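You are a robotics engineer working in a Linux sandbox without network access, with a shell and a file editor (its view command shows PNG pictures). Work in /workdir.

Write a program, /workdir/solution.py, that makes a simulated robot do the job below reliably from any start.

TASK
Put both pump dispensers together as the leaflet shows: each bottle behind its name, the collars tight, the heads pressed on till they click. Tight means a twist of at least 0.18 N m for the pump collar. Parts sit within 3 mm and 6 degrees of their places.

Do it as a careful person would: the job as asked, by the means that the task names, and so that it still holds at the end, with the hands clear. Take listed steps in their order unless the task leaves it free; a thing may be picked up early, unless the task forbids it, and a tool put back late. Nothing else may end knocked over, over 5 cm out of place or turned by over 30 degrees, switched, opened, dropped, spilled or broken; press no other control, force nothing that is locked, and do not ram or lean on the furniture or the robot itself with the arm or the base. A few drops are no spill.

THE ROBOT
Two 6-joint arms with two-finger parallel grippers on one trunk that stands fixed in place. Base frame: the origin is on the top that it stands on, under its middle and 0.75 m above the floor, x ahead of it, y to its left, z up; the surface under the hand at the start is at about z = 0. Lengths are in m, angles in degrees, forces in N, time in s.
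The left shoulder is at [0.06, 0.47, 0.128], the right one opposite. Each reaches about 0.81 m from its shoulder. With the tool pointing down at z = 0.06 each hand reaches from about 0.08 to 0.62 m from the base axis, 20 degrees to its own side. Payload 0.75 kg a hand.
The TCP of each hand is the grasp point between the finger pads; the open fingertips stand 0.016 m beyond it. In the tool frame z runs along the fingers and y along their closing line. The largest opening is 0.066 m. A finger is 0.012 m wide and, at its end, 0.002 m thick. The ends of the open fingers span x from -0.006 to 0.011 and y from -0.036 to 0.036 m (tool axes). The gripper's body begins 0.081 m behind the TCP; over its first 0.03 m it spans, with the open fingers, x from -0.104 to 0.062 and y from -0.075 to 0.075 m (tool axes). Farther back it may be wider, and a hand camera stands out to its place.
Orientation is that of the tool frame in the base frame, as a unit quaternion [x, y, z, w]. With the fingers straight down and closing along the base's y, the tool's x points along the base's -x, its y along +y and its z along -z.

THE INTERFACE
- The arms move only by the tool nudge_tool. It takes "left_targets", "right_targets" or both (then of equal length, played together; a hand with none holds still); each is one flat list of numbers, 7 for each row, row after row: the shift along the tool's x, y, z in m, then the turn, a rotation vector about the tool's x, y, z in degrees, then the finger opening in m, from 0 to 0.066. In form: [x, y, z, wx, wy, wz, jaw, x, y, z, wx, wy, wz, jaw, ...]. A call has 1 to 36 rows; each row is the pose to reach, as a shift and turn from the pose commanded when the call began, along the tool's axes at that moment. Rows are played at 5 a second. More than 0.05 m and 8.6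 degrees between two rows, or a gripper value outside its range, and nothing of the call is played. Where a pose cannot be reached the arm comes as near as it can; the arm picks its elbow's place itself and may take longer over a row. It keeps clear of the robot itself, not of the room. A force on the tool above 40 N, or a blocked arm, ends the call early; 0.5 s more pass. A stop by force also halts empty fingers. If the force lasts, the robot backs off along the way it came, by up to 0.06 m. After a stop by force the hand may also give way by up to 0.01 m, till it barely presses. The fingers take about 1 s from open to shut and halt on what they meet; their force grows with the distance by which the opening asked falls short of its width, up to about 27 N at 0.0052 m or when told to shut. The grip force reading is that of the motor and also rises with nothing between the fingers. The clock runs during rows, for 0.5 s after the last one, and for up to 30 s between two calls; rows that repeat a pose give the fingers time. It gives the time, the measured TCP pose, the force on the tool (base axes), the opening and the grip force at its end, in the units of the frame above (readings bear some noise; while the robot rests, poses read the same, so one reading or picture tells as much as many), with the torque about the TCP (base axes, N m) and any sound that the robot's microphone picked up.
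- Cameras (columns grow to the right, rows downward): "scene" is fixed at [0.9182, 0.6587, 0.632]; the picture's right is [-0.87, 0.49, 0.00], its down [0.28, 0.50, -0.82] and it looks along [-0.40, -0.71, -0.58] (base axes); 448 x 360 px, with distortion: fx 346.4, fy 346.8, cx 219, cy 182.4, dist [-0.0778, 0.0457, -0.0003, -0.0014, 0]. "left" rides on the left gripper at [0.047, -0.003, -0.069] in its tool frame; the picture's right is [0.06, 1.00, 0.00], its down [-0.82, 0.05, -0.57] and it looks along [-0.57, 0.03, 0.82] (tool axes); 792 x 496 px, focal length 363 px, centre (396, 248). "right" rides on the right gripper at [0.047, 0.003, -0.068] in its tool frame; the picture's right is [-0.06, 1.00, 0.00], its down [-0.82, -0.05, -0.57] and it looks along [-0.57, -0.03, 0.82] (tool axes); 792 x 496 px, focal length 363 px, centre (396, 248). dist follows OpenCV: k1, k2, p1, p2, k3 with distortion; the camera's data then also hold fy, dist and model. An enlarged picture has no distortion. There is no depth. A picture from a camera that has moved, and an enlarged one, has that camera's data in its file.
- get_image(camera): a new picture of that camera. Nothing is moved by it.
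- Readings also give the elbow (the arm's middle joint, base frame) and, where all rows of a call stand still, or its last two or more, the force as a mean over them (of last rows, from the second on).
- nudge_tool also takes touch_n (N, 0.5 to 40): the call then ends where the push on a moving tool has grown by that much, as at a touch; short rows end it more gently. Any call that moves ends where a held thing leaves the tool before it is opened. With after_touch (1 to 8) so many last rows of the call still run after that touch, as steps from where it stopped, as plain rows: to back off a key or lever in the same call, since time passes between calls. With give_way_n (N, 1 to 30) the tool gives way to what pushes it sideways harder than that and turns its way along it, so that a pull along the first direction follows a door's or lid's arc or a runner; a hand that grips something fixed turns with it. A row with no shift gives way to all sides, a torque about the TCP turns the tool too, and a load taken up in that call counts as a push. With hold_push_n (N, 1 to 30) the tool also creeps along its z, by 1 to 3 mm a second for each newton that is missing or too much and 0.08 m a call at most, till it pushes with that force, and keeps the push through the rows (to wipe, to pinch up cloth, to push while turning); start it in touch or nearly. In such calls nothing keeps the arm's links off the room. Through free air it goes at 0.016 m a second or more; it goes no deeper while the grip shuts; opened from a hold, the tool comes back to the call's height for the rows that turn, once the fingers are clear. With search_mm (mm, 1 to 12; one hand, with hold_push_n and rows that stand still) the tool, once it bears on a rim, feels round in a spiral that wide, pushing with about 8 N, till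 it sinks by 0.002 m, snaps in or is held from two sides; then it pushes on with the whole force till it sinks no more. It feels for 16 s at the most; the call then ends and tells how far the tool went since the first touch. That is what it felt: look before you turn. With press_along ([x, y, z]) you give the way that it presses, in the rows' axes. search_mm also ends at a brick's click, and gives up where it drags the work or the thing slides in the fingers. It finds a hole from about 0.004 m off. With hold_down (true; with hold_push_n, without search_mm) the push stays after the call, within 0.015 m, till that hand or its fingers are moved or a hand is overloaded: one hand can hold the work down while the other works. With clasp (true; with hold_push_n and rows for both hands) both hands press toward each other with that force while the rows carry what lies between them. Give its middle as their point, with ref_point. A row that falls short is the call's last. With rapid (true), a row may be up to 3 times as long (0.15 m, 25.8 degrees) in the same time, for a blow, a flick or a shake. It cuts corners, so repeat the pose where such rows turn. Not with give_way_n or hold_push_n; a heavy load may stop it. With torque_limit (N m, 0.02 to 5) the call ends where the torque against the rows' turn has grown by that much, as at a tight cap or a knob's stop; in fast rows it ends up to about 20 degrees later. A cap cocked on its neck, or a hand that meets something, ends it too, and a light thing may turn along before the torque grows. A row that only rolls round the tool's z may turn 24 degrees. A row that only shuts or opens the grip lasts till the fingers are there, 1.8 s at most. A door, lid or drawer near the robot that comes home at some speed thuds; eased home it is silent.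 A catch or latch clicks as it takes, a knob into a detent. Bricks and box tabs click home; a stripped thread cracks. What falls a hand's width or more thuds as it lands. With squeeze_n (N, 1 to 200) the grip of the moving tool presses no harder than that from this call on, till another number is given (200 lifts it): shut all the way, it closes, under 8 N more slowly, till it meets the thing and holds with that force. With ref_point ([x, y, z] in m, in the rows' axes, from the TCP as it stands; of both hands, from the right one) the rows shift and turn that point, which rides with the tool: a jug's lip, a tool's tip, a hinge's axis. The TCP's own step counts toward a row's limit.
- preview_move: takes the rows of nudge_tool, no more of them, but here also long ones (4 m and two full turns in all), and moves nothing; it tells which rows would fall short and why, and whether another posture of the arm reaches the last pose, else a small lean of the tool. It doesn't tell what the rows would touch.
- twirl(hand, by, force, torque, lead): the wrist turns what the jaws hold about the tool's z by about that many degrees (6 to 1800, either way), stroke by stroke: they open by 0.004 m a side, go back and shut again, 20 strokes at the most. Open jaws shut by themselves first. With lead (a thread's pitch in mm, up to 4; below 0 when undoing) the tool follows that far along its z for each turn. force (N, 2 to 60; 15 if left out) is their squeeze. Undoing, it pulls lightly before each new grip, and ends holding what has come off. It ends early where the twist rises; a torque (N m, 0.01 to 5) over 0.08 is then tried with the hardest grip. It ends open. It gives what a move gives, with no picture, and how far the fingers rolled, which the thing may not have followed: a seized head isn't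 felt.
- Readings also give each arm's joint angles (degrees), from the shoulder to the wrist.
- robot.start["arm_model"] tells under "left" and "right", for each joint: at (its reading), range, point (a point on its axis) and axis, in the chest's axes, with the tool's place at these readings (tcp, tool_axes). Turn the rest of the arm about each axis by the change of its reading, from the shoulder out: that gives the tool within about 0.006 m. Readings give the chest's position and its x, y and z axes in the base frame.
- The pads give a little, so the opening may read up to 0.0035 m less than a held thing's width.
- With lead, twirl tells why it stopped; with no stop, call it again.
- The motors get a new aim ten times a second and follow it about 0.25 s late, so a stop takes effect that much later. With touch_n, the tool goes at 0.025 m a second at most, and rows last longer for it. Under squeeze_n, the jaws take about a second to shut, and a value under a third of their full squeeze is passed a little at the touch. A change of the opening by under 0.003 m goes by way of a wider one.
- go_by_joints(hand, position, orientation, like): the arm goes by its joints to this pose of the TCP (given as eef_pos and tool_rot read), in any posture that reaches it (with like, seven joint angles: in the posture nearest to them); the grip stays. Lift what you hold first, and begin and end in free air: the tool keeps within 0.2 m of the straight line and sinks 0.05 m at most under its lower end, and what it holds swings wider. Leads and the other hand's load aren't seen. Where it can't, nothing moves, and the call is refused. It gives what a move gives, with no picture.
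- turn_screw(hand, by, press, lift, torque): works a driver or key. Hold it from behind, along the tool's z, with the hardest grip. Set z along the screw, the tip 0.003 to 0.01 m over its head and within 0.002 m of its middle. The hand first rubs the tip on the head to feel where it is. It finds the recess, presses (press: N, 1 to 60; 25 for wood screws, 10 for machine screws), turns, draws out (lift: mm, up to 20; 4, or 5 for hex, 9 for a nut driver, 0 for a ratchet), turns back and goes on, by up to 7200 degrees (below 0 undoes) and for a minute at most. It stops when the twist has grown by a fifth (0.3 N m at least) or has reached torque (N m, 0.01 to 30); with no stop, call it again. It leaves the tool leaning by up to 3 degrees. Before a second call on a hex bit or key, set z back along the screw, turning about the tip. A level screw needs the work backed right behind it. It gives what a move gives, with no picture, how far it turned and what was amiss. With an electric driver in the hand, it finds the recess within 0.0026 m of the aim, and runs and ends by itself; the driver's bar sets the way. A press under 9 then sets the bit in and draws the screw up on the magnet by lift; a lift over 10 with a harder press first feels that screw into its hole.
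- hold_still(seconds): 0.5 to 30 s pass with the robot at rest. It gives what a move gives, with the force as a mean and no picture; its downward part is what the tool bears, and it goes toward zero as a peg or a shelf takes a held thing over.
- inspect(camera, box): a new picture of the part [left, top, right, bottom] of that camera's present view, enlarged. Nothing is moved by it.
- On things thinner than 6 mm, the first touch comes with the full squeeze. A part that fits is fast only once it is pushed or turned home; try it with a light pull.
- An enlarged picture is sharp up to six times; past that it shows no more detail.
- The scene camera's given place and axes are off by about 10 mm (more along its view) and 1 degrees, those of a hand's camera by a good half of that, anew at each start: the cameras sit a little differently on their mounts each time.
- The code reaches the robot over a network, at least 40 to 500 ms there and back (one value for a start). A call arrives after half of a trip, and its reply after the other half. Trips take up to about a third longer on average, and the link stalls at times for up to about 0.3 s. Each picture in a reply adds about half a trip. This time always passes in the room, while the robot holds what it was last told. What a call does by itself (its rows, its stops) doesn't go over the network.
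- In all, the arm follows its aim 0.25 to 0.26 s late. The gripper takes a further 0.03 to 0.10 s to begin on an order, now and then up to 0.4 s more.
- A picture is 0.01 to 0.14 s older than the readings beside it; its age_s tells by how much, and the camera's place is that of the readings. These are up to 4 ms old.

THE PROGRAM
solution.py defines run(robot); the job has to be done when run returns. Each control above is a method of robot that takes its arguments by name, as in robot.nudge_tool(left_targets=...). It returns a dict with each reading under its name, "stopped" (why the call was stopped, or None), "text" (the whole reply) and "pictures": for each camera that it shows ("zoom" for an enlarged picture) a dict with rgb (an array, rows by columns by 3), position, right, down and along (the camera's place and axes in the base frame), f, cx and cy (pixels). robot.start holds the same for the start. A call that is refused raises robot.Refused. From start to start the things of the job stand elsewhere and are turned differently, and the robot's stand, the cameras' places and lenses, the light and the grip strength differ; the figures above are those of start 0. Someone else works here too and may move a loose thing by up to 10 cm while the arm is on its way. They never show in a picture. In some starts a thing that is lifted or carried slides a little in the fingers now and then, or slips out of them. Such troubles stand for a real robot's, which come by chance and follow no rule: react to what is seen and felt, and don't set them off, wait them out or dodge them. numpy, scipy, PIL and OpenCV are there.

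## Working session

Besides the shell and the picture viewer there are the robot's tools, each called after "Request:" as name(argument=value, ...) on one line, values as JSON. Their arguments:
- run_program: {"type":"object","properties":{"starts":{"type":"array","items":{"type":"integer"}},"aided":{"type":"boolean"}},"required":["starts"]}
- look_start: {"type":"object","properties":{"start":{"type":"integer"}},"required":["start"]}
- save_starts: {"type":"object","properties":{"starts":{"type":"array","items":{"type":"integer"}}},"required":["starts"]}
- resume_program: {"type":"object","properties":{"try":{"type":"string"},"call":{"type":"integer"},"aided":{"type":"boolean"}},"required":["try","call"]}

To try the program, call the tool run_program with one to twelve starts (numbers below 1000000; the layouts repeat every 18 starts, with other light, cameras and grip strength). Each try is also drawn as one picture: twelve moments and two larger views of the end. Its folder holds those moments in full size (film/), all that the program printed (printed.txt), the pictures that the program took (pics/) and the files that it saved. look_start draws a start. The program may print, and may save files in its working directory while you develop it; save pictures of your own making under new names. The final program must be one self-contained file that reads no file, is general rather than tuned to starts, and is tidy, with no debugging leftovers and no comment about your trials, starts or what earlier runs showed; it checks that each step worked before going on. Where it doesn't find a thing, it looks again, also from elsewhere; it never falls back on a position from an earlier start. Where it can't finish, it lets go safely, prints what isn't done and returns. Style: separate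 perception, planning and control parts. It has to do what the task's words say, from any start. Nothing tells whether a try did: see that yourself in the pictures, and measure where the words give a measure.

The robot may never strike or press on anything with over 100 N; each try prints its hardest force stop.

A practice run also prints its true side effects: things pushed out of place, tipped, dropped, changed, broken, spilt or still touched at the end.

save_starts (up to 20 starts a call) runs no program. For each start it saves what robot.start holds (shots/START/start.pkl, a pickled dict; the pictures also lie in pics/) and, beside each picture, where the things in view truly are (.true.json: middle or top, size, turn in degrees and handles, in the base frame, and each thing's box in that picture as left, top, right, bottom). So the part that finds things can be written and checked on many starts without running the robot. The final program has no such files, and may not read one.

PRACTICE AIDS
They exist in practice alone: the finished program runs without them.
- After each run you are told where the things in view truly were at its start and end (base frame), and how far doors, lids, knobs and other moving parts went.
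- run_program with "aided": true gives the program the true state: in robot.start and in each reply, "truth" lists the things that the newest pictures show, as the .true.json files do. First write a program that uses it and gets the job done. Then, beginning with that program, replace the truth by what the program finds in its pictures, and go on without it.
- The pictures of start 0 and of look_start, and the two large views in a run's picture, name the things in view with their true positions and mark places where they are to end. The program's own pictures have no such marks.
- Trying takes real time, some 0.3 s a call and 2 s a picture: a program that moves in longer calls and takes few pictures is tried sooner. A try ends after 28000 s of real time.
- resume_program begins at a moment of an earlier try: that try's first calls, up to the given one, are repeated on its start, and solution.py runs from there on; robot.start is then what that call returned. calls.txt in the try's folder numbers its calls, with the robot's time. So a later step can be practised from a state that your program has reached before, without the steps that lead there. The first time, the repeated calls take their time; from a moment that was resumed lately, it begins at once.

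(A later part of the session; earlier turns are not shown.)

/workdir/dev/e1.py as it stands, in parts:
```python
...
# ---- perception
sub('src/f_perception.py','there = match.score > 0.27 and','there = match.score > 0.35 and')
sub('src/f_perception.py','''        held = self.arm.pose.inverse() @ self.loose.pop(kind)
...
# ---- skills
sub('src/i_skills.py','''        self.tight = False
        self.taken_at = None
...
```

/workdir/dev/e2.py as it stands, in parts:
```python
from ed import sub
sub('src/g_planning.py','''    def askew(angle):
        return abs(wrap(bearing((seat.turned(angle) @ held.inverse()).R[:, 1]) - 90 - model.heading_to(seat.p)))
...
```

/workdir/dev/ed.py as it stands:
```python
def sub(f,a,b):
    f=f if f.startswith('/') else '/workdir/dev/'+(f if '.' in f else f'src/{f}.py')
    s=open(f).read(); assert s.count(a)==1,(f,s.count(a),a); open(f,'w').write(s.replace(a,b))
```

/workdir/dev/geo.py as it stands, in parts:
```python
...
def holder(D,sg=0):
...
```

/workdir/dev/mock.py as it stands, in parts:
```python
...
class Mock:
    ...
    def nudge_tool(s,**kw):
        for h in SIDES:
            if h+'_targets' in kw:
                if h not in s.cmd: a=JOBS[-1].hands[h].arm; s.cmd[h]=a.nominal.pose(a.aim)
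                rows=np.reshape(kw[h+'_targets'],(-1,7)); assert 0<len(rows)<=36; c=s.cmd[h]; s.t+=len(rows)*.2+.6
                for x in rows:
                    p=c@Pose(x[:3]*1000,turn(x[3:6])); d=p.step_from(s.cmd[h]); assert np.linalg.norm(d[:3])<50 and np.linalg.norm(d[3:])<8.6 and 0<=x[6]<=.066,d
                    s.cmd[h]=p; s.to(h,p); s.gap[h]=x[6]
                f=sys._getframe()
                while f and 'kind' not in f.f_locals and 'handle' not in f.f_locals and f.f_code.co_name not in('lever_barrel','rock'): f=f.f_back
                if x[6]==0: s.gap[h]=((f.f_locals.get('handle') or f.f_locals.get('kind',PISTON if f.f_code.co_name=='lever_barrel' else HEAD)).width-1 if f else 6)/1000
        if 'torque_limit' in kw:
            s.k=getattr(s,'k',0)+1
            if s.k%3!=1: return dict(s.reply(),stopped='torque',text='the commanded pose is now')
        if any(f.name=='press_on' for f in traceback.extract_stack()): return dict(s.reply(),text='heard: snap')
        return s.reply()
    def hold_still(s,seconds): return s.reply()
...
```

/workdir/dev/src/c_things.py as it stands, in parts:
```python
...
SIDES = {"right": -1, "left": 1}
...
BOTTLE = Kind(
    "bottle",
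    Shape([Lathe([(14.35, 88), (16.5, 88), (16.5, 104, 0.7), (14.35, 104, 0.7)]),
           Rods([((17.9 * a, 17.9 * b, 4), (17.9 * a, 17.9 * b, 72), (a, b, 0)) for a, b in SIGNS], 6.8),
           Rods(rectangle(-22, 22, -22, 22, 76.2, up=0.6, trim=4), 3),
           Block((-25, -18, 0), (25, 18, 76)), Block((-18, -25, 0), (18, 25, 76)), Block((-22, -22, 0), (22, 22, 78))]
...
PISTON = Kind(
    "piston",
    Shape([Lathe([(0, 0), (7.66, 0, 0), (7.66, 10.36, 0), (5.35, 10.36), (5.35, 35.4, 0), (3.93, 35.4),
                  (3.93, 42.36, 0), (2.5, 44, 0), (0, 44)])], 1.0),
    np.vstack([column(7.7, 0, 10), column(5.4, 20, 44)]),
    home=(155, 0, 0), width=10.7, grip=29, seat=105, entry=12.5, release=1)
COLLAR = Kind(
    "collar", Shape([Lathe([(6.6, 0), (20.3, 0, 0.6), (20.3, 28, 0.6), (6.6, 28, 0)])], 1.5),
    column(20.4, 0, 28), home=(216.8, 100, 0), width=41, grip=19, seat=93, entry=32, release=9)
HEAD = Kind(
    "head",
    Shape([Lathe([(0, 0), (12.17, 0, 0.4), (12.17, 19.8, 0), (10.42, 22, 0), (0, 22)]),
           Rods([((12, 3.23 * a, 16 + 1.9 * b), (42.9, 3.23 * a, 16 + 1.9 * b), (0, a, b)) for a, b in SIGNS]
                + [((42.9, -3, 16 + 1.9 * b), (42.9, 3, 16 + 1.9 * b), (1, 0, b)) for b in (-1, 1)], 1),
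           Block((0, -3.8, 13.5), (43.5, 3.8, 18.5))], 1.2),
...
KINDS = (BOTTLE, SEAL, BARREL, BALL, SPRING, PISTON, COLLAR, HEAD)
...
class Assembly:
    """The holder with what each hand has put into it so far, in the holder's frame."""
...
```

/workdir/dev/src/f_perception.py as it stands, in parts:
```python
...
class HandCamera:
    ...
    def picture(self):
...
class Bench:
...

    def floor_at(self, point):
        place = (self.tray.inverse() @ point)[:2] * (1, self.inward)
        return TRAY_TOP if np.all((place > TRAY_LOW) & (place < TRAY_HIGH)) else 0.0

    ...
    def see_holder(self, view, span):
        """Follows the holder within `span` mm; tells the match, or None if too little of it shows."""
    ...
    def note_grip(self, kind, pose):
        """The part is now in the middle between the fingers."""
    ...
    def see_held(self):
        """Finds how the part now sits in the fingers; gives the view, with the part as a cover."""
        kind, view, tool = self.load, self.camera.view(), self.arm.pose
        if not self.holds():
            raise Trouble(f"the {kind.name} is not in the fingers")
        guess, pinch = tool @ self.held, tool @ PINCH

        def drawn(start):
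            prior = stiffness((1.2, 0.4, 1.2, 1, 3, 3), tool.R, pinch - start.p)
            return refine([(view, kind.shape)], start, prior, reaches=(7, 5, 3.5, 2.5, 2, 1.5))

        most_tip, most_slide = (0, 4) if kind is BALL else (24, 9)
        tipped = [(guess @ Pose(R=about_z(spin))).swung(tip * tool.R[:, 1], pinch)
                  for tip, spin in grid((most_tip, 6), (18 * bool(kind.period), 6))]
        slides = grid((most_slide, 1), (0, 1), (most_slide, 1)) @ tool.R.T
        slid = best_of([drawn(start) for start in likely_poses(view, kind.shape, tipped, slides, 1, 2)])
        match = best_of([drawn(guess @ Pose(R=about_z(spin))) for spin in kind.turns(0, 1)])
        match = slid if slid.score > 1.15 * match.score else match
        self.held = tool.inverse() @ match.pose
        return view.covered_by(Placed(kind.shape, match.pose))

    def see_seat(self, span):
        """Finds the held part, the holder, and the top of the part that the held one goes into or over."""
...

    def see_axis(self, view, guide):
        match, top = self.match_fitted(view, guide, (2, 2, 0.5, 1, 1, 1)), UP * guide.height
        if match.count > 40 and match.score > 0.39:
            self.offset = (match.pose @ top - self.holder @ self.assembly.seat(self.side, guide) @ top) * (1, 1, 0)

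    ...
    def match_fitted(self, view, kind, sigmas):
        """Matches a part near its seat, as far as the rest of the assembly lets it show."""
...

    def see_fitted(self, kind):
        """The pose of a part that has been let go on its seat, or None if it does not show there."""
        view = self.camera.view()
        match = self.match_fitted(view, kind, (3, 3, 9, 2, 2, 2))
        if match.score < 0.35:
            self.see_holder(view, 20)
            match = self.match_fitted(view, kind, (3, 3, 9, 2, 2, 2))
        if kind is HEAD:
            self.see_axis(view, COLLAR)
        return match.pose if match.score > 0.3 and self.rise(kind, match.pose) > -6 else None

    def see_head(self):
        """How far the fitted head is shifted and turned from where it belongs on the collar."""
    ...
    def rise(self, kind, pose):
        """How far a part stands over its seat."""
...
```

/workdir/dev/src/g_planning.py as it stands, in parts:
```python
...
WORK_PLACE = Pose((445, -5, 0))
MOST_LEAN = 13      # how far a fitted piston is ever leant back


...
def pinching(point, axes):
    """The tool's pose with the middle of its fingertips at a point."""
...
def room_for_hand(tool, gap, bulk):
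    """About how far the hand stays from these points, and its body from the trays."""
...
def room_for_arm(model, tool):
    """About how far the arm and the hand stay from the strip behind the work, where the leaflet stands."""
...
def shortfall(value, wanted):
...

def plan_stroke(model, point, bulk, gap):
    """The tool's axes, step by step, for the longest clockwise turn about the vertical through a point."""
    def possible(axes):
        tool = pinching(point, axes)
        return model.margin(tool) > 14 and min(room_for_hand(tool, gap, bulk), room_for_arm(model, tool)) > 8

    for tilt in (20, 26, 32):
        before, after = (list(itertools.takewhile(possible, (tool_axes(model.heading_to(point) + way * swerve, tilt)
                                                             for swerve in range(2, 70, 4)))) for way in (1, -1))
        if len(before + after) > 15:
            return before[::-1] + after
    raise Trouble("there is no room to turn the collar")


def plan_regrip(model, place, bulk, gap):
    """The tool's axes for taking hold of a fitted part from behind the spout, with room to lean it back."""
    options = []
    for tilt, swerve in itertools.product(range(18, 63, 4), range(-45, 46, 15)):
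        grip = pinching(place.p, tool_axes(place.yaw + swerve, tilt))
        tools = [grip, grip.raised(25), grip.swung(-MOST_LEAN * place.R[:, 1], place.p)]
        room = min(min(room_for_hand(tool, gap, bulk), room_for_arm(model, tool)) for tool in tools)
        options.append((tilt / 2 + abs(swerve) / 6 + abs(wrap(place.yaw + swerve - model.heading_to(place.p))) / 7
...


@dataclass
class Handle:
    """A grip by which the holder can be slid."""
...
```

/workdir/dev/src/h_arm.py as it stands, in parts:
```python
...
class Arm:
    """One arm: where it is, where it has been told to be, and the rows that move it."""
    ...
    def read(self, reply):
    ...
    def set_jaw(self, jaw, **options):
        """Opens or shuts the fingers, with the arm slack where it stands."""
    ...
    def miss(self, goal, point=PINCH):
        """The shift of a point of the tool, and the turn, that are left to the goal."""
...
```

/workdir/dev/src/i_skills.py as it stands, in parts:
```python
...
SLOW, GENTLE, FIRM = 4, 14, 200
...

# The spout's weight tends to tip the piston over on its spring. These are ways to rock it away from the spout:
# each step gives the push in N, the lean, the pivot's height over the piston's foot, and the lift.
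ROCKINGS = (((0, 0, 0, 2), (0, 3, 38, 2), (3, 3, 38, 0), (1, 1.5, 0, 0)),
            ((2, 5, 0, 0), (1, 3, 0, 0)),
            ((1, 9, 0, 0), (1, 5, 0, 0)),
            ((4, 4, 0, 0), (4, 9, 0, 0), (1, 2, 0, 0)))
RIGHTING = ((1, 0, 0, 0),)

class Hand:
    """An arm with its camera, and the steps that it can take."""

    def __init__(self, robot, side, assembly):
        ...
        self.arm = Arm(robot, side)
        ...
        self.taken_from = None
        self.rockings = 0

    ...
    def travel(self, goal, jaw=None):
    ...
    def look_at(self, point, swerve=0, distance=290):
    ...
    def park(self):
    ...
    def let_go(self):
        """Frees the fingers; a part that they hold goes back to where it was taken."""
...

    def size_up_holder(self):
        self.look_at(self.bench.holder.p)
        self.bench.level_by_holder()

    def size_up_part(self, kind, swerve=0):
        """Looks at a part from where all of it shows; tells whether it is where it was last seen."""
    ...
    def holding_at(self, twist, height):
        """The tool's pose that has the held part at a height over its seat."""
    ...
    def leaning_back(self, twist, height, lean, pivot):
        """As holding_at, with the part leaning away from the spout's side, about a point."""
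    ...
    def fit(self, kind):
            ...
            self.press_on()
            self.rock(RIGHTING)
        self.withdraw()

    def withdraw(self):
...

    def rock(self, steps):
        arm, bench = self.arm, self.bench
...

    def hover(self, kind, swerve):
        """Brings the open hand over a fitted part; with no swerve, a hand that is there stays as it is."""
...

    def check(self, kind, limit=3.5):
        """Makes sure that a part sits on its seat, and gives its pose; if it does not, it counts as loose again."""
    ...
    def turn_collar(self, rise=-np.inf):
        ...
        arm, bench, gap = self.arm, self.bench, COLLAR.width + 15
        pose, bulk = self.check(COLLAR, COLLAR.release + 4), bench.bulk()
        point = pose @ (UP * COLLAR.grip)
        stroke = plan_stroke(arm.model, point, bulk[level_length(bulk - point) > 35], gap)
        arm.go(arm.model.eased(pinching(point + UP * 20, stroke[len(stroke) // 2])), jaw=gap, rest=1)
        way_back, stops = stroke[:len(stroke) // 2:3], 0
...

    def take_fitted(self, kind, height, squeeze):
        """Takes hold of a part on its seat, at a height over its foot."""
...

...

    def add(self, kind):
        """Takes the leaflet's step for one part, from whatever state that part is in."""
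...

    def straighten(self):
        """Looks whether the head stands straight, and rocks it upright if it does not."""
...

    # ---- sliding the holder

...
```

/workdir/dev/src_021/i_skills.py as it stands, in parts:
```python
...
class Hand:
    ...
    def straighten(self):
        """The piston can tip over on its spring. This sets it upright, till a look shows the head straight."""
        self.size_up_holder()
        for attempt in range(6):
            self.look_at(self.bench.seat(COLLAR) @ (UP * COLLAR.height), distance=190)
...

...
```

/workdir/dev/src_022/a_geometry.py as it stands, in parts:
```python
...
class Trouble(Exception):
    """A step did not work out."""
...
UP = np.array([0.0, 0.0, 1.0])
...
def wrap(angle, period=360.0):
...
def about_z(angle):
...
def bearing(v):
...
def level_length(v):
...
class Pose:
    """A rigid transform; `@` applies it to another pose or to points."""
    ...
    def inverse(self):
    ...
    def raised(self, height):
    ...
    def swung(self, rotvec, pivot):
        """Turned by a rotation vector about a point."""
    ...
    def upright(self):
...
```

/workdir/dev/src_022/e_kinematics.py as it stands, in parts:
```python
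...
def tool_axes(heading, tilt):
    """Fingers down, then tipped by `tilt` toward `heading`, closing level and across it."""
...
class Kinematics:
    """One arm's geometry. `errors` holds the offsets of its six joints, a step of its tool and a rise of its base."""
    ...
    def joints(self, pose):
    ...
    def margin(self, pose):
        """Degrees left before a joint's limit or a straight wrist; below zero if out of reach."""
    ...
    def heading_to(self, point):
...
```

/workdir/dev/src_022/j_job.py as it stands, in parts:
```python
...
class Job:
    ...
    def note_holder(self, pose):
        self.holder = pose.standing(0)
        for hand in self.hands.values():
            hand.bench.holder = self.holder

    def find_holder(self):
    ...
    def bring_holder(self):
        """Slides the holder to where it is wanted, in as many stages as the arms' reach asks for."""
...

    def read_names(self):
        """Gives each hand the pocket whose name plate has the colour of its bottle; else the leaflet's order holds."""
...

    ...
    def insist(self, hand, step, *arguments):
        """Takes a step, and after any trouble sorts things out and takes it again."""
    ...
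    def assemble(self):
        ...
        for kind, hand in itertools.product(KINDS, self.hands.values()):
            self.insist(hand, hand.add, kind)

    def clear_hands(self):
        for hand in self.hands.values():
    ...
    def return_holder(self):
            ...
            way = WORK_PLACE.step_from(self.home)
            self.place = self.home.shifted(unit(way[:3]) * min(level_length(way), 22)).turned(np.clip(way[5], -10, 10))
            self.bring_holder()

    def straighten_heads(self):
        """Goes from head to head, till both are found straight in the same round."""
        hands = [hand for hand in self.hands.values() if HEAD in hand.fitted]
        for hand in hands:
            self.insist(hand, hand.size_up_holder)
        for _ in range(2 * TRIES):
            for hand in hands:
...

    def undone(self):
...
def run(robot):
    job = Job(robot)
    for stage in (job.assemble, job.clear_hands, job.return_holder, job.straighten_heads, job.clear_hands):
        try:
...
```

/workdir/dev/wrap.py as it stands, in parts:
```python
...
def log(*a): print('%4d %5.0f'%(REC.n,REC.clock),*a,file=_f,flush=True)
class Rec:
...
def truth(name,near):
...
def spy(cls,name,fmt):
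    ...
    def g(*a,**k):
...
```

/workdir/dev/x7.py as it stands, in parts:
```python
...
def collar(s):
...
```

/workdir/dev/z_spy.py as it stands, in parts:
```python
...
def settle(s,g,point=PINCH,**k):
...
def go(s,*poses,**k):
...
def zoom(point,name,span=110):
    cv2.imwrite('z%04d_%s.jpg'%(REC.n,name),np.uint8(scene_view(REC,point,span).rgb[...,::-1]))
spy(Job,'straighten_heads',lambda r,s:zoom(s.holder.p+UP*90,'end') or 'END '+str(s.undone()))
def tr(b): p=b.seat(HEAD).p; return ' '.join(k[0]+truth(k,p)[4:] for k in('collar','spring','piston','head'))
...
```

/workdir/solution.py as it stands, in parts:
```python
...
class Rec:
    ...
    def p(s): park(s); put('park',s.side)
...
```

```bash
cd /workdir/dev && cp -r src src_027 && python3 - <<'E'
from ed import sub
# spring: keep the turn out of the grip
sub('f_perception','''        self.held = tool.inverse() @ match.pose
''','''        self.held = tool.inverse() @ match.pose @ Pose(R=about_z(0 if kind.period else guess.yaw - match.pose.yaw))
''')
sub('f_perception','''    def see_axis(self, view, guide):
        match, top = self.match_fitted(view, guide, (2, 2, 0.5, 1, 1, 1)), UP * guide.height''','''    def see_axis(self, view, guide, most_rise=0.5):
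        match, top = self.match_fitted(view, guide, (2, 2, most_rise, 1, 1, 1)), UP * guide.height''')
sub('f_perception','''    def see_fitted(self, kind):
        """The pose of a part that has been let go on its seat, or None if it does not show there."""
        view = self.camera.view()
        match = self.match_fitted(view, kind, (3, 3, 9, 2, 2, 2))
        if match.score < 0.35:
            self.see_holder(view, 20)
            match = self.match_fitted(view, kind, (3, 3, 9, 2, 2, 2))
''','''    def see_fitted(self, kind, most_rise=9):
        """The pose of a part that has been let go on its seat, or None if it does not show there."""
        view, sigmas = self.camera.view(), (3, 3, most_rise, 2, 2, 2)
        match = self.match_fitted(view, kind, sigmas)
        if match.score < 0.35:
            self.see_holder(view, 20)
            match = self.match_fitted(view, kind, sigmas)
''')
sub('g_planning','''MOST_LEAN = 13      # how far a fitted piston is ever leant back
''','')
sub('g_planning','''def plan_regrip(model, place, bulk, gap):
    """The tool's axes for taking hold of a fitted part from behind the spout, with room to lean it back."""''','''def plan_regrip(model, place, bulk, gap, swings):
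    """The tool's axes for taking hold of a fitted part from behind the spout, with room to swing it so."""''')
sub('g_planning','''[grip, grip.raised(25), grip.swung(-MOST_LEAN * place.R[:, 1], place.p)]''','''[grip, grip.raised(25)] + [grip.swung(place.R @ swing, place.p - UP * 22) for swing in swings]''')
s=open('src/i_skills.py').read()
a=s.index("\n# The spout's weight tends"); b=s.index("\n\nclass Hand")
s=s[:a]+'''LEVER_LEAN, HEAD_TWIST = 13, 35
'''+s[b:]
a=s.index("    def rock(self"); b=s.index("    def hover(")
s=s[:a]+'''    def stand_head(self, lean=0):
        """Sets the pressed-on head upright on the collar's axis, with the piston resting on its spring."""
        arm, bench = self.arm, self.bench
        bench.see_seat(3)
        arm.go(self.leaning_back(0, 0, lean, bench.seat(PISTON).p), speed=3, force=-UP, rest=2)
        bench.see_seat(3)
        height = min(bench.rise(HEAD, arm.pose @ bench.held), 1) - 0.4
        arm.settle(self.leaning_back(0, height, lean, bench.seat(PISTON).p), bench.held.p, across=0.5, angle=0.8, tries=6)

'''+s[b:]
a=s.index("    def take_fitted("); b=s.index("    def add(")
s=s[:a]+'''    def take_fitted(self, kind, height, *swings):
        """Takes hold of a part on its seat, at a height over its foot."""
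        arm, bench, gap = self.arm, self.bench, kind.width + 24
        seat, bulk = bench.seat(kind), bench.bulk()
        axes = plan_regrip(arm.model, seat.raised(height), bulk[level_length(bulk - seat.p) > 46], gap, swings)
        self.travel(pinching(seat @ (UP * height), axes).raised(25), gap)
        pose = bench.see_fitted(kind, most_rise=2)
        if not pose:
            raise Trouble(f"the {kind.name} does not show between the fingers")
        grip = pinching(pose @ (UP * height), axes)
        arm.go(grip.raised(20), grip.raised(1), speed=15)
        arm.settle(grip, across=1.2, rise=1.5, angle=1.5, tries=3)
        arm.set_jaw(0, squeeze_n=FIRM)
        bench.note_grip(kind, pose)

    def lever_barrel(self):
        """Levers the barrel toward the spout with the piston, so that the collar's hole will prop the stem upright."""
        self.take_fitted(PISTON, PISTON.grip + 3, (0, -LEVER_LEAN, 0))
        self.bench.see_axis(self.camera.view(), COLLAR, most_rise=6)
        for lean, lift in ((LEVER_LEAN, 2), (4, 1)):
            self.arm.go(self.leaning_back(0, lift, lean, self.bench.seat(PISTON).p + UP * 10), speed=1, rest=2)
        self.withdraw()

'''+s[b:]
a=s.index("    def straighten("); b=s.index("    # ---- sliding")
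s=s[:a]+'''    def turn_spring(self):
        """Turns the spring to a new rest on its ball: twists the head under a push, and back with the piston lifted."""
        self.take_fitted(HEAD, HEAD.grip, UP * HEAD_TWIST, -UP * HEAD_TWIST)
        self.bench.see_seat(3)
        for start, end, lift, push in ((0, HEAD_TWIST, 3, 0), (HEAD_TWIST, -HEAD_TWIST, -1, 3), (-HEAD_TWIST, 0, 3, 0)):
            self.arm.go(*[self.holding_at(twist, lift) for twist in np.linspace(start, end, 11)], speed=3, force=-push * UP)

    def straighten(self):
        """Looks whether the head stands straight, and sets it up anew if a leaning spring has tipped it."""
        self.look_at(self.bench.seat(COLLAR) @ (UP * COLLAR.height), distance=190)
        flaw = self.bench.see_head()
        worst = max(level_length(flaw) / 2, level_length(flaw[3:]) / 3, abs(flaw[5]) / 3.5)
        self.straight = worst < 1 + 0.05 * self.settings
        if not self.straight:
            self.settings += 1
            self.turn_spring()
            self.stand_head(lean=self.settings % 2 * 1.5)
            self.withdraw()

'''+s[b:]
s=s.replace("self.rock(RIGHTING)","self.stand_head()").replace("self.rockings = 0","self.settings = 0")
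open('src/i_skills.py','w').write(s)
E
cat > z_tip.py <<'E'
_lever=Hand.lever_barrel
def lever(s):
    on=(int(REC.start['left_eef_pos'][0]*1e4)+(s.side=='left'))%3>0
    log('LEVER',s.side,1,'way',on)
    sj=Arm.set_jaw; g=Arm.go; lb=Hand.leaning_back
    def st(tag):
        s.camera.picture(); p=s.bench.seat(HEAD).p
        log('   lever',tag,'F',s.arm.force,' '.join(k[:2]+truth(k,p)[4:] for k in('bottle','barrel','collar','piston')))
    def g2(a,*p,**k):
        g(a,*p,**k)
        if k.get('speed')==1: st(a.miss(p[-1]))
    Arm.go=g2
    if not on: Hand.leaning_back=lambda s,t,h,l,p:lb(s,t,h,-l,p)
    try: _lever(s); st('free')
    except Trouble:
        if on: raise
        s.withdraw()
    finally: Arm.go=g; Hand.leaning_back=lb
Hand.lever_barrel=lever
def tipall(r,job):
    for h in job.hands.values():
        if HEAD in h.fitted:
            a,b=h.arm,h.bench
            for k in range(4):
                try:
                    if k<3:
                        h.turn_spring(); h.stand_head(lean=k); h.camera.picture(); x=tr(b)
                    else:
                        h.take_fitted(HEAD,HEAD.grip,(0,9,0)); b.see_seat(3)
                        a.go(h.leaning_back(0,0,-9,b.seat(PISTON).p),speed=3,force=-UP,rest=2); h.camera.picture(); x=tr(b)
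                    h.withdraw(); REC.hold_still(seconds=5); h.camera.picture()
                    log('AGAIN',k,h.side,tr(b),'HELD',x)
                except Trouble: h.let_go(); h.park()
            h.park()
spy(Job,'straighten_heads',tipall)
spy(None,'plan_regrip',lambda r,m,p,*a:'%s tilt %.0f swerve %.0f'%(m.side,180-Pose(R=r).lean,wrap(bearing(r[:,1])-90-p.yaw)))
E
./mk.sh z_spy.py z_tip.py && for X in 600 440; do X=$X python3 mock.py 0 | cut -c1-160 | tail -2; grep -c Traceback /tmp/mock/log.txt; grep -n "LEVER\|TROUBLE\|plan_regrip\|AGAIN" /tmp/mock/log.txt | grep -v torque | cut -c14-120 | tr '\n' '|'; done
```

```text
 616   846 cpu 27.90860294

0
5 LEVER right 1 way True|5 plan_regrip right tilt 18 swerve 15 |9 LEVER left 1 way False|9 plan_regrip left tilt 18 swerve -15 |8 plan_regrip right tilt 54 swerve 45 |4 TROUBLE the head is not in the fingers|7 plan_regrip left tilt 54 swerve -45 |5 TROUBLE the head is not in the fingers|5 plan_regrip right tilt 54 swerve 45 |2 TROUBLE the head is not in the fingers|7 plan_regrip right tilt 54 swerve 45 |4 TROUBLE the head is not in the fingers|9 plan_regrip right tilt 54 swerve 45 |6 TROUBLE the head is not in the fingers|1 plan_regrip right tilt 46 swerve 45 |2 AGAIN 3 right c s p h HELD c s p h|5 plan_regrip left tilt 54 swerve -45 |3 TROUBLE the head is not in the fingers|8 plan_regrip left tilt 54 swerve -45 |5 TROUBLE the head is not in the fingers|0 plan_regrip left tilt 54 swerve -45 |7 TROUBLE the head is not in the fingers|2 plan_regrip left tilt 46 swerve -45 |3 AGAIN 3 left c s p h HELD c s p h| 588   793 cpu 28.609476398

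0
2 LEVER right 1 way True|2 plan_regrip right tilt 18 swerve 0 |6 LEVER left 1 way False|6 plan_regrip left tilt 18 swerve -15 |9 plan_regrip right tilt 22 swerve 30 |5 TROUBLE the head is not in the fingers|8 plan_regrip left tilt 18 swerve -45 |5 TROUBLE the head is not in the fingers|5 plan_regrip right tilt 22 swerve 30 |3 TROUBLE the head is not in the fingers|7 plan_regrip right tilt 22 swerve 30 |4 TROUBLE the head is not in the fingers|8 plan_regrip right tilt 22 swerve 30 |5 TROUBLE the head is not in the fingers|0 plan_regrip right tilt 22 swerve 30 |0 AGAIN 3 right c s p h HELD c s p h|3 plan_regrip left tilt 18 swerve -45 |1 TROUBLE the head is not in the fingers|5 plan_regrip left tilt 18 swerve -45 |3 TROUBLE the head is not in the fingers|8 plan_regrip left tilt 18 swerve -45 |5 TROUBLE the head is not in the fingers|9 plan_regrip left tilt 18 swerve -45 |0 AGAIN 3 left c s p h HELD c s p h|
```

```bash
cd /workdir/dev && sed -i "s/not in('lever_barrel','rock')/not in('lever_barrel','turn_spring','stand_head')/" mock.py && for X in 600; do X=$X python3 mock.py 0 | cut -c1-160 | tail -2; grep -c Traceback /tmp/mock/log.txt; grep -n "TROUBLE\|AGAIN" /tmp/mock/log.txt | grep -v torque | cut -c14-120 | tr '\n' '|'; done; python3 - <<'E'
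from lib import *
for side in SIDES:
    m=Kinematics(side); A=Assembly(); A.fitted={s:list(KINDS) for s in SIDES}
    for x,y,yaw in ((430,0,-28),(440,10,28),(500,-50,0),(560,-60,10),(600,-60,0),(600,30,0),(620,-60,-15),(620,-60,15)):
        H=Pose((x,y,0),about_z(yaw)); seat=H@A.seat(side,HEAD); bulk=H@A.bulk(); bulk=bulk[level_length(bulk-seat.p)>46]; pl=seat.raised(14)
        ax=plan_regrip(m,pl,bulk,48,(UP*35,-UP*35)); g=pinching(pl.p,ax); T=[g.swung(UP*t,pl.p) for t in(-35,0,35)]+[g.raised(25)]
        print(side,x,y,yaw,'tilt %.0f sw %.0f'%(180-g.lean,wrap(bearing(ax[:,1])-90-yaw)),np.array([m.margin(t) for t in T]).round(),np.array([min(room_for_hand(t,48,bulk),room_for_arm(m,t)) for t in T]).round(),[m.joints(t)[3:].round().tolist() for t in T[:3]])
E
```

```text
 728   955 cpu 40.099249778

0
3 AGAIN 0 right c s p h HELD c s p h|4 AGAIN 1 right c s p h HELD c s p h|5 AGAIN 2 right c s p h HELD c s p h|4 AGAIN 3 right c s p h HELD c s p h|0 AGAIN 0 left c s p h HELD c s p h|1 AGAIN 1 left c s p h HELD c s p h|2 AGAIN 2 left c s p h HELD c s p h|2 AGAIN 3 left c s p h HELD c s p h|right 430 0 -28 tilt 22 sw 45 [20. 39. 44. 34.] [-2. 21. 33. 20.] [[-21.0, 92.0, 75.0], [-14.0, 73.0, 41.0], [1.0, 65.0, -1.0]]
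right 440 10 28 tilt 34 sw 15 [35. 40. 39. 43.] [12. 34. 28. 34.] [[-27.0, 67.0, 54.0], [-4.0, 50.0, 7.0], [23.0, 61.0, -44.0]]
right 500 -50 0 tilt 22 sw 45 [30. 35. 26. 30.] [19. 26. 23. 25.] [[-13.0, 75.0, 36.0], [2.0, 69.0, -6.0], [16.0, 79.0, -46.0]]
right 560 -60 10 tilt 38 sw 30 [33. 37. 26. 37.] [15. 33. 30. 33.] [[-26.0, 60.0, 45.0], [5.0, 47.0, -7.0], [30.0, 67.0, -54.0]]
right 600 -60 0 tilt 46 sw 45 [34. 29. 15. 33.] [15. 38. 19. 38.] [[-30.0, 47.0, 44.0], [16.0, 39.0, -23.0], [40.0, 71.0, -63.0]]
right 600 30 0 tilt 62 sw 45 [23.  7. 12. 11.] [-15.  13.   5.  15.] [[-55.0, 44.0, 67.0], [21.0, 17.0, -23.0], [55.0, 58.0, -68.0]]
right 620 -60 -15 tilt 54 sw 45 [28. 13. 32. 17.] [ 0. 32. 37. 34.] [[-49.0, 55.0, 68.0], [-10.0, 23.0, 12.0], [47.0, 47.0, -64.0]]
right 620 -60 15 tilt 58 sw 30 [25. 15. 11. 18.] [12. 40. 25. 42.] [[-48.0, 35.0, 59.0], [36.0, 25.0, -42.0], [53.0, 67.0, -71.0]]
left 430 0 -28 tilt 18 sw -15 [21. 26. 16. 19.] [34. 45. 25. 41.] [[-10.0, 83.0, 34.0], [2.0, 78.0, -5.0], [12.0, 86.0, -43.0]]
left 440 10 28 tilt 18 sw -45 [39. 34. 19. 29.] [64. 47. 28. 51.] [[-1.0, 72.0, 3.0], [11.0, 77.0, -37.0], [17.0, 93.0, -72.0]]
left 500 -50 0 tilt 42 sw -45 [27. 33. 23. 35.] [29. 46. 20. 54.] [[-30.0, 60.0, 49.0], [3.0, 43.0, -4.0], [32.0, 64.0, -53.0]]
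left 560 -60 10 tilt 62 sw -45 [26.  8. 13. 11.] [ 22.  17. -29.  29.] [[-57.0, 36.0, 69.0], [40.0, 18.0, -44.0], [58.0, 62.0, -73.0]]
left 600 -60 0 tilt 18 sw -45 [-13. -13. -13. -13.] [  0. -11. -23.  -8.] [[-12.0, 96.0, 39.0], [-1.0, 92.0, 3.0], [10.0, 95.0, -33.0]]
left 600 30 0 tilt 54 sw -45 [19. 17. 32. 21.] [62. 44. 28. 50.] [[-49.0, 63.0, 68.0], [-22.0, 27.0, 27.0], [43.0, 42.0, -57.0]]
left 620 -60 -15 tilt 18 sw -45 [-13. -13. -13. -13.] [  9.  -0. -12.   2.] [[-16.0, 99.0, 55.0], [-6.0, 92.0, 20.0], [5.0, 92.0, -16.0]]
left 620 -60 15 tilt 18 sw -45 [-13. -13. -13. -13.] [ -3. -15. -25. -13.] [[-8.0, 93.0, 24.0], [4.0, 92.0, -12.0], [14.0, 97.0, -47.0]]
```

```bash
cd /workdir/dev && python3 - <<'E'
from ed import sub
s=open('src/g_planning.py').read()
a=s.index("def plan_stroke("); b=s.index("@dataclass\nclass Handle")
s=s[:a]+'''def plan_twist(model, tool, point, bulk, gap, most):
    """The tool's turns about the vertical through a point, clockwise and step by step, as far as there is room."""
    def possible(angle):
        pose = tool.swung(UP * angle, point)
        return model.margin(pose) > 14 and min(room_for_hand(pose, gap, bulk), room_for_arm(model, pose)) > 8

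    before, after = (list(itertools.takewhile(possible, range(2 * way, most * way, 4 * way))) for way in (1, -1))
    return before[::-1] + after


def plan_stroke(model, point, bulk, gap):
    """The tool's axes, step by step, for a long turn of the collar."""
    for tilt in (20, 26, 32):
        axes = tool_axes(model.heading_to(point), tilt)
        angles = plan_twist(model, pinching(point, axes), point, bulk, gap, 70)
        if len(angles) > 15:
            return [about_z(angle) @ axes for angle in angles]
    raise Trouble("there is no room to turn the collar")


def plan_regrip(model, place, bulk, gap, lean):
    """The tool's axes for taking hold of a fitted part from behind the spout, with room to lean it back."""
    options = []
    for tilt, swerve in itertools.product(range(18, 63, 4), range(-45, 46, 15)):
        grip = pinching(place.p, tool_axes(place.yaw + swerve, tilt))
        tools = [grip, grip.raised(25), grip.swung(-lean * place.R[:, 1], place.p)]
        room = min(min(room_for_hand(tool, gap, bulk), room_for_arm(model, tool)) for tool in tools)
        margin = min(map(model.margin, tools))
        options.append((tilt / 2 + abs(swerve) * lean / 80 + abs(wrap(place.yaw + swerve - model.heading_to(place.p))) / 7
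                        + shortfall(margin, 25) + 9 * shortfall(margin, 5) + 4 * shortfall(room, 12), grip.R))
    return min(options, key=lambda option: option[0])[1]


'''+s[b:]
open('src/g_planning.py','w').write(s)
sub('f_perception','''    def floor_at(self, point):''','''    def bulk_around(self):
        """Points on all but this hand's dispenser."""
        bulk = self.bulk()
        return bulk[level_length(bulk - self.seat(BOTTLE).p) > 47]

    def floor_at(self, point):''')
sub('i_skills','''        pose, bulk = self.check(COLLAR, COLLAR.release + 4), bench.bulk()
        point = pose @ (UP * COLLAR.grip)
        stroke = plan_stroke(arm.model, point, bulk[level_length(bulk - point) > 35], gap)
''','''        point = self.check(COLLAR, COLLAR.release + 4) @ (UP * COLLAR.grip)
        stroke = plan_stroke(arm.model, point, bench.bulk_around(), gap)
''')
sub('i_skills','''height, *swings):''','''height, lean):''')
sub('i_skills','''        seat, bulk = bench.seat(kind), bench.bulk()
        axes = plan_regrip(arm.model, seat.raised(height), bulk[level_length(bulk - seat.p) > 46], gap, swings)
        self.travel(pinching(seat @ (UP * height), axes).raised(25), gap)
''','''        place = bench.seat(kind).raised(height)
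        axes = plan_regrip(arm.model, place, bench.bulk_around(), gap, lean)
        self.travel(pinching(place.p, axes).raised(25), gap)
''')
sub('i_skills','''PISTON.grip + 3, (0, -LEVER_LEAN, 0))''','''PISTON.grip + 3, LEVER_LEAN)''')
sub('i_skills','LEVER_LEAN, HEAD_TWIST = 13, 35','LEVER_LEAN = 13')
s=open('src/i_skills.py').read()
a=s.index("        self.take_fitted(HEAD, HEAD.grip, UP"); b=s.index("    def straighten(")
s=s[:a]+'''        arm, bench = self.arm, self.bench
        bench.see_seat(3)
        twists = plan_twist(arm.model, self.holding_at(0, 0), bench.seat(HEAD).p, bench.bulk_around(), arm.gap, 50) or [0]
        for start, end, lift, push in ((0, twists[0], 3, 0), (twists[0], twists[-1], -1, 3), (twists[-1], 0, 3, 0)):
            arm.go(*[self.holding_at(twist, lift) for twist in np.linspace(start, end, 11)], speed=3, force=-push * UP)

'''+s[b:]
s=s.replace('''            self.turn_spring()
''','''            self.take_fitted(HEAD, HEAD.grip, lean=3)
            self.turn_spring()
''')
open('src/i_skills.py','w').write(s)
sub('j_job','''    for stage in (job.assemble, job.clear_hands, job.return_holder, job.straighten_heads, job.clear_hands):''','''    for stage in (job.assemble, job.clear_hands, job.return_holder, job.clear_hands):''')
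sub('j_job','''            self.insist(hand, hand.add, kind)
''','''            self.insist(hand, hand.add, kind)
        self.straighten_heads()
''')
sub('j_job','''-10, 10))
            self.bring_holder()
''','''-10, 10))
            self.bring_holder()
            self.size_up_holder()
            self.straighten_heads()
''')
sub('j_job','''        for hand in self.hands.values():
            self.insist(hand, hand.size_up_holder)
        self.read_names()''','''        self.size_up_holder()
        self.read_names()''')
sub('j_job','''        for hand in hands:
            self.insist(hand, hand.size_up_holder)
''','')
sub('j_job','''    def read_names(self):''','''    def size_up_holder(self):
        for hand in self.hands.values():
            self.insist(hand, hand.size_up_holder)

    def read_names(self):''')
sub('z_tip.py',"h.turn_spring(); h.stand","h.take_fitted(HEAD,HEAD.grip,3); h.turn_spring(); h.stand")
sub('z_tip.py',"HEAD.grip,(0,9,0))","HEAD.grip,-9)")
sub('z_tip.py',"spy(Job,'straighten_heads',tipall)","spy(Job,'assemble',lambda r,j:tipall(r,j) or j.straighten_heads())\nspy(None,'plan_twist',lambda r,*a:str(r[:1]+r[-1:]))")
sub('z_spy.py',"spy(Job,'straighten_heads',lambda r,s:zoom(s.holder.p+UP*90,'end') or 'END '+str(s.undone()))","spy(Job,'straighten_heads',lambda r,s:'DONE')\nspy(Job,'return_holder',lambda r,s:zoom(s.holder.p+UP*90,'end') or 'END '+str(s.undone()))")
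E
sed -i 's/abs(swerve) \* lean \/ 80/abs(swerve * lean) \/ 80/' src/g_planning.py
./mk.sh z_spy.py z_tip.py;  for X in 600; do X=$X python3 mock.py 0 | cut -c1-160 | tail -2; grep -c Traceback /tmp/mock/log.txt; grep -n "TROUBLE\|AGAIN\|plan_twist\|regrip\|END" /tmp/mock/log.txt | grep -v torque | cut -c14-120 | tr '\n' '|'; done; python3 - <<'E'
from lib import *
for side in SIDES:
    m=Kinematics(side); A=Assembly(); A.fitted={s:list(KINDS) for s in SIDES}
    for x,y,yaw in ((430,0,-12),(455,10,12),(500,-50,0),(560,-60,10),(600,-60,0),(600,30,0),(620,-60,-15),(620,-60,15)):
        H=Pose((x,y,0),about_z(yaw)); seat=H@A.seat(side,HEAD); bulk=H@A.bulk(); bulk=bulk[level_length(bulk-seat.p)>46]; pl=seat.raised(14)
        ax=plan_regrip(m,pl,bulk,48,3); g=pinching(pl.p,ax); T=[g,g.raised(25)]; tw=plan_twist(m,g,pl.p,bulk,24,50)
        print(side,x,y,yaw,'tilt %.0f sw %.0f'%(180-g.lean,wrap(bearing(ax[:,1])-90-yaw)),np.array([m.margin(t) for t in T]).round(),np.array([min(room_for_hand(t,48,bulk),room_for_arm(m,t)) for t in T]).round(),tw[:1],tw[-1:])
E
```

```text
 744   986 cpu 39.935591163

0
0 plan_twist [50, -50] |5 plan_regrip right tilt 18 swerve 15 |8 plan_twist [50, -50] |2 plan_twist [66, -66] |9 plan_regrip left tilt 18 swerve -30 |5 plan_twist [66, -66] |8 plan_regrip right tilt 18 swerve 45 |3 plan_twist [46, -42] |2 plan_regrip right tilt 18 swerve 45 |7 plan_twist [46, -42] |6 plan_regrip right tilt 18 swerve 45 |1 plan_twist [46, -42] |0 plan_regrip right tilt 18 swerve 45 |5 plan_twist [46, -42] |4 plan_regrip right tilt 18 swerve 45 |9 plan_twist [46, -42] |6 plan_regrip right tilt 18 swerve 45 |2 plan_twist [46, -42] |9 AGAIN 0 right c s p h HELD c s p h|9 plan_regrip right tilt 18 swerve 45 |4 plan_twist [46, -42] |1 AGAIN 1 right c s p h HELD c s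 p h|1 plan_regrip right tilt 18 swerve 45 |6 plan_twist [46, -42] |3 AGAIN 2 right c s p h HELD c s p h|3 plan_regrip right tilt 22 swerve 45 |3 AGAIN 3 right c s p h HELD c s p h|6 plan_regrip left tilt 22 swerve -45 |2 plan_twist [46, -46] |9 AGAIN 0 left c s p h HELD c s p h|9 plan_regrip left tilt 22 swerve -45 |4 plan_twist [46, -46] |1 AGAIN 1 left c s p h HELD c s p h|1 plan_regrip left tilt 22 swerve -45 |6 plan_twist [46, -46] |3 AGAIN 2 left c s p h HELD c s p h|3 plan_regrip left tilt 22 swerve -45 |3 AGAIN 3 left c s p h HELD c s p h|6 return_holder END [] 2.1s|right 430 0 -12 tilt 18 sw 45 [35. 30.] [23. 22.] [46] [-30]
right 455 10 12 tilt 26 sw 30 [35. 29.] [25. 24.] [42] [-30]
right 500 -50 0 tilt 22 sw 45 [35. 30.] [26. 25.] [46] [-46]
right 560 -60 10 tilt 34 sw 30 [35. 30.] [28. 28.] [38] [-34]
right 600 -60 0 tilt 38 sw 30 [31. 25.] [22. 22.] [38] [-18]
right 600 30 0 tilt 58 sw 45 [14. 18.] [11. 12.] [18] [2]
right 620 -60 -15 tilt 42 sw 45 [33. 29.] [24. 24.] [38] [-18]
right 620 -60 15 tilt 46 sw 15 [31. 27.] [24. 24.] [34] [-14]
left 430 0 -12 tilt 18 sw -30 [31. 25.] [46. 51.] [46] [-46]
left 455 10 12 tilt 18 sw -45 [32. 26.] [47. 51.] [42] [-46]
left 500 -50 0 tilt 38 sw -45 [33. 28.] [44. 47.] [34] [-38]
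left 560 -60 10 tilt 50 sw -45 [28. 27.] [24. 32.] [14] [-42]
left 600 -60 0 tilt 58 sw -45 [17. 22.] [11. 14.] [2] [-22]
left 600 30 0 tilt 42 sw -30 [29. 24.] [34. 36.] [22] [-38]
left 620 -60 -15 tilt 62 sw -30 [16. 15.] [2. 2.] [] []
left 620 -60 15 tilt 62 sw -45 [16. 20.] [-1.  6.] [] []
```

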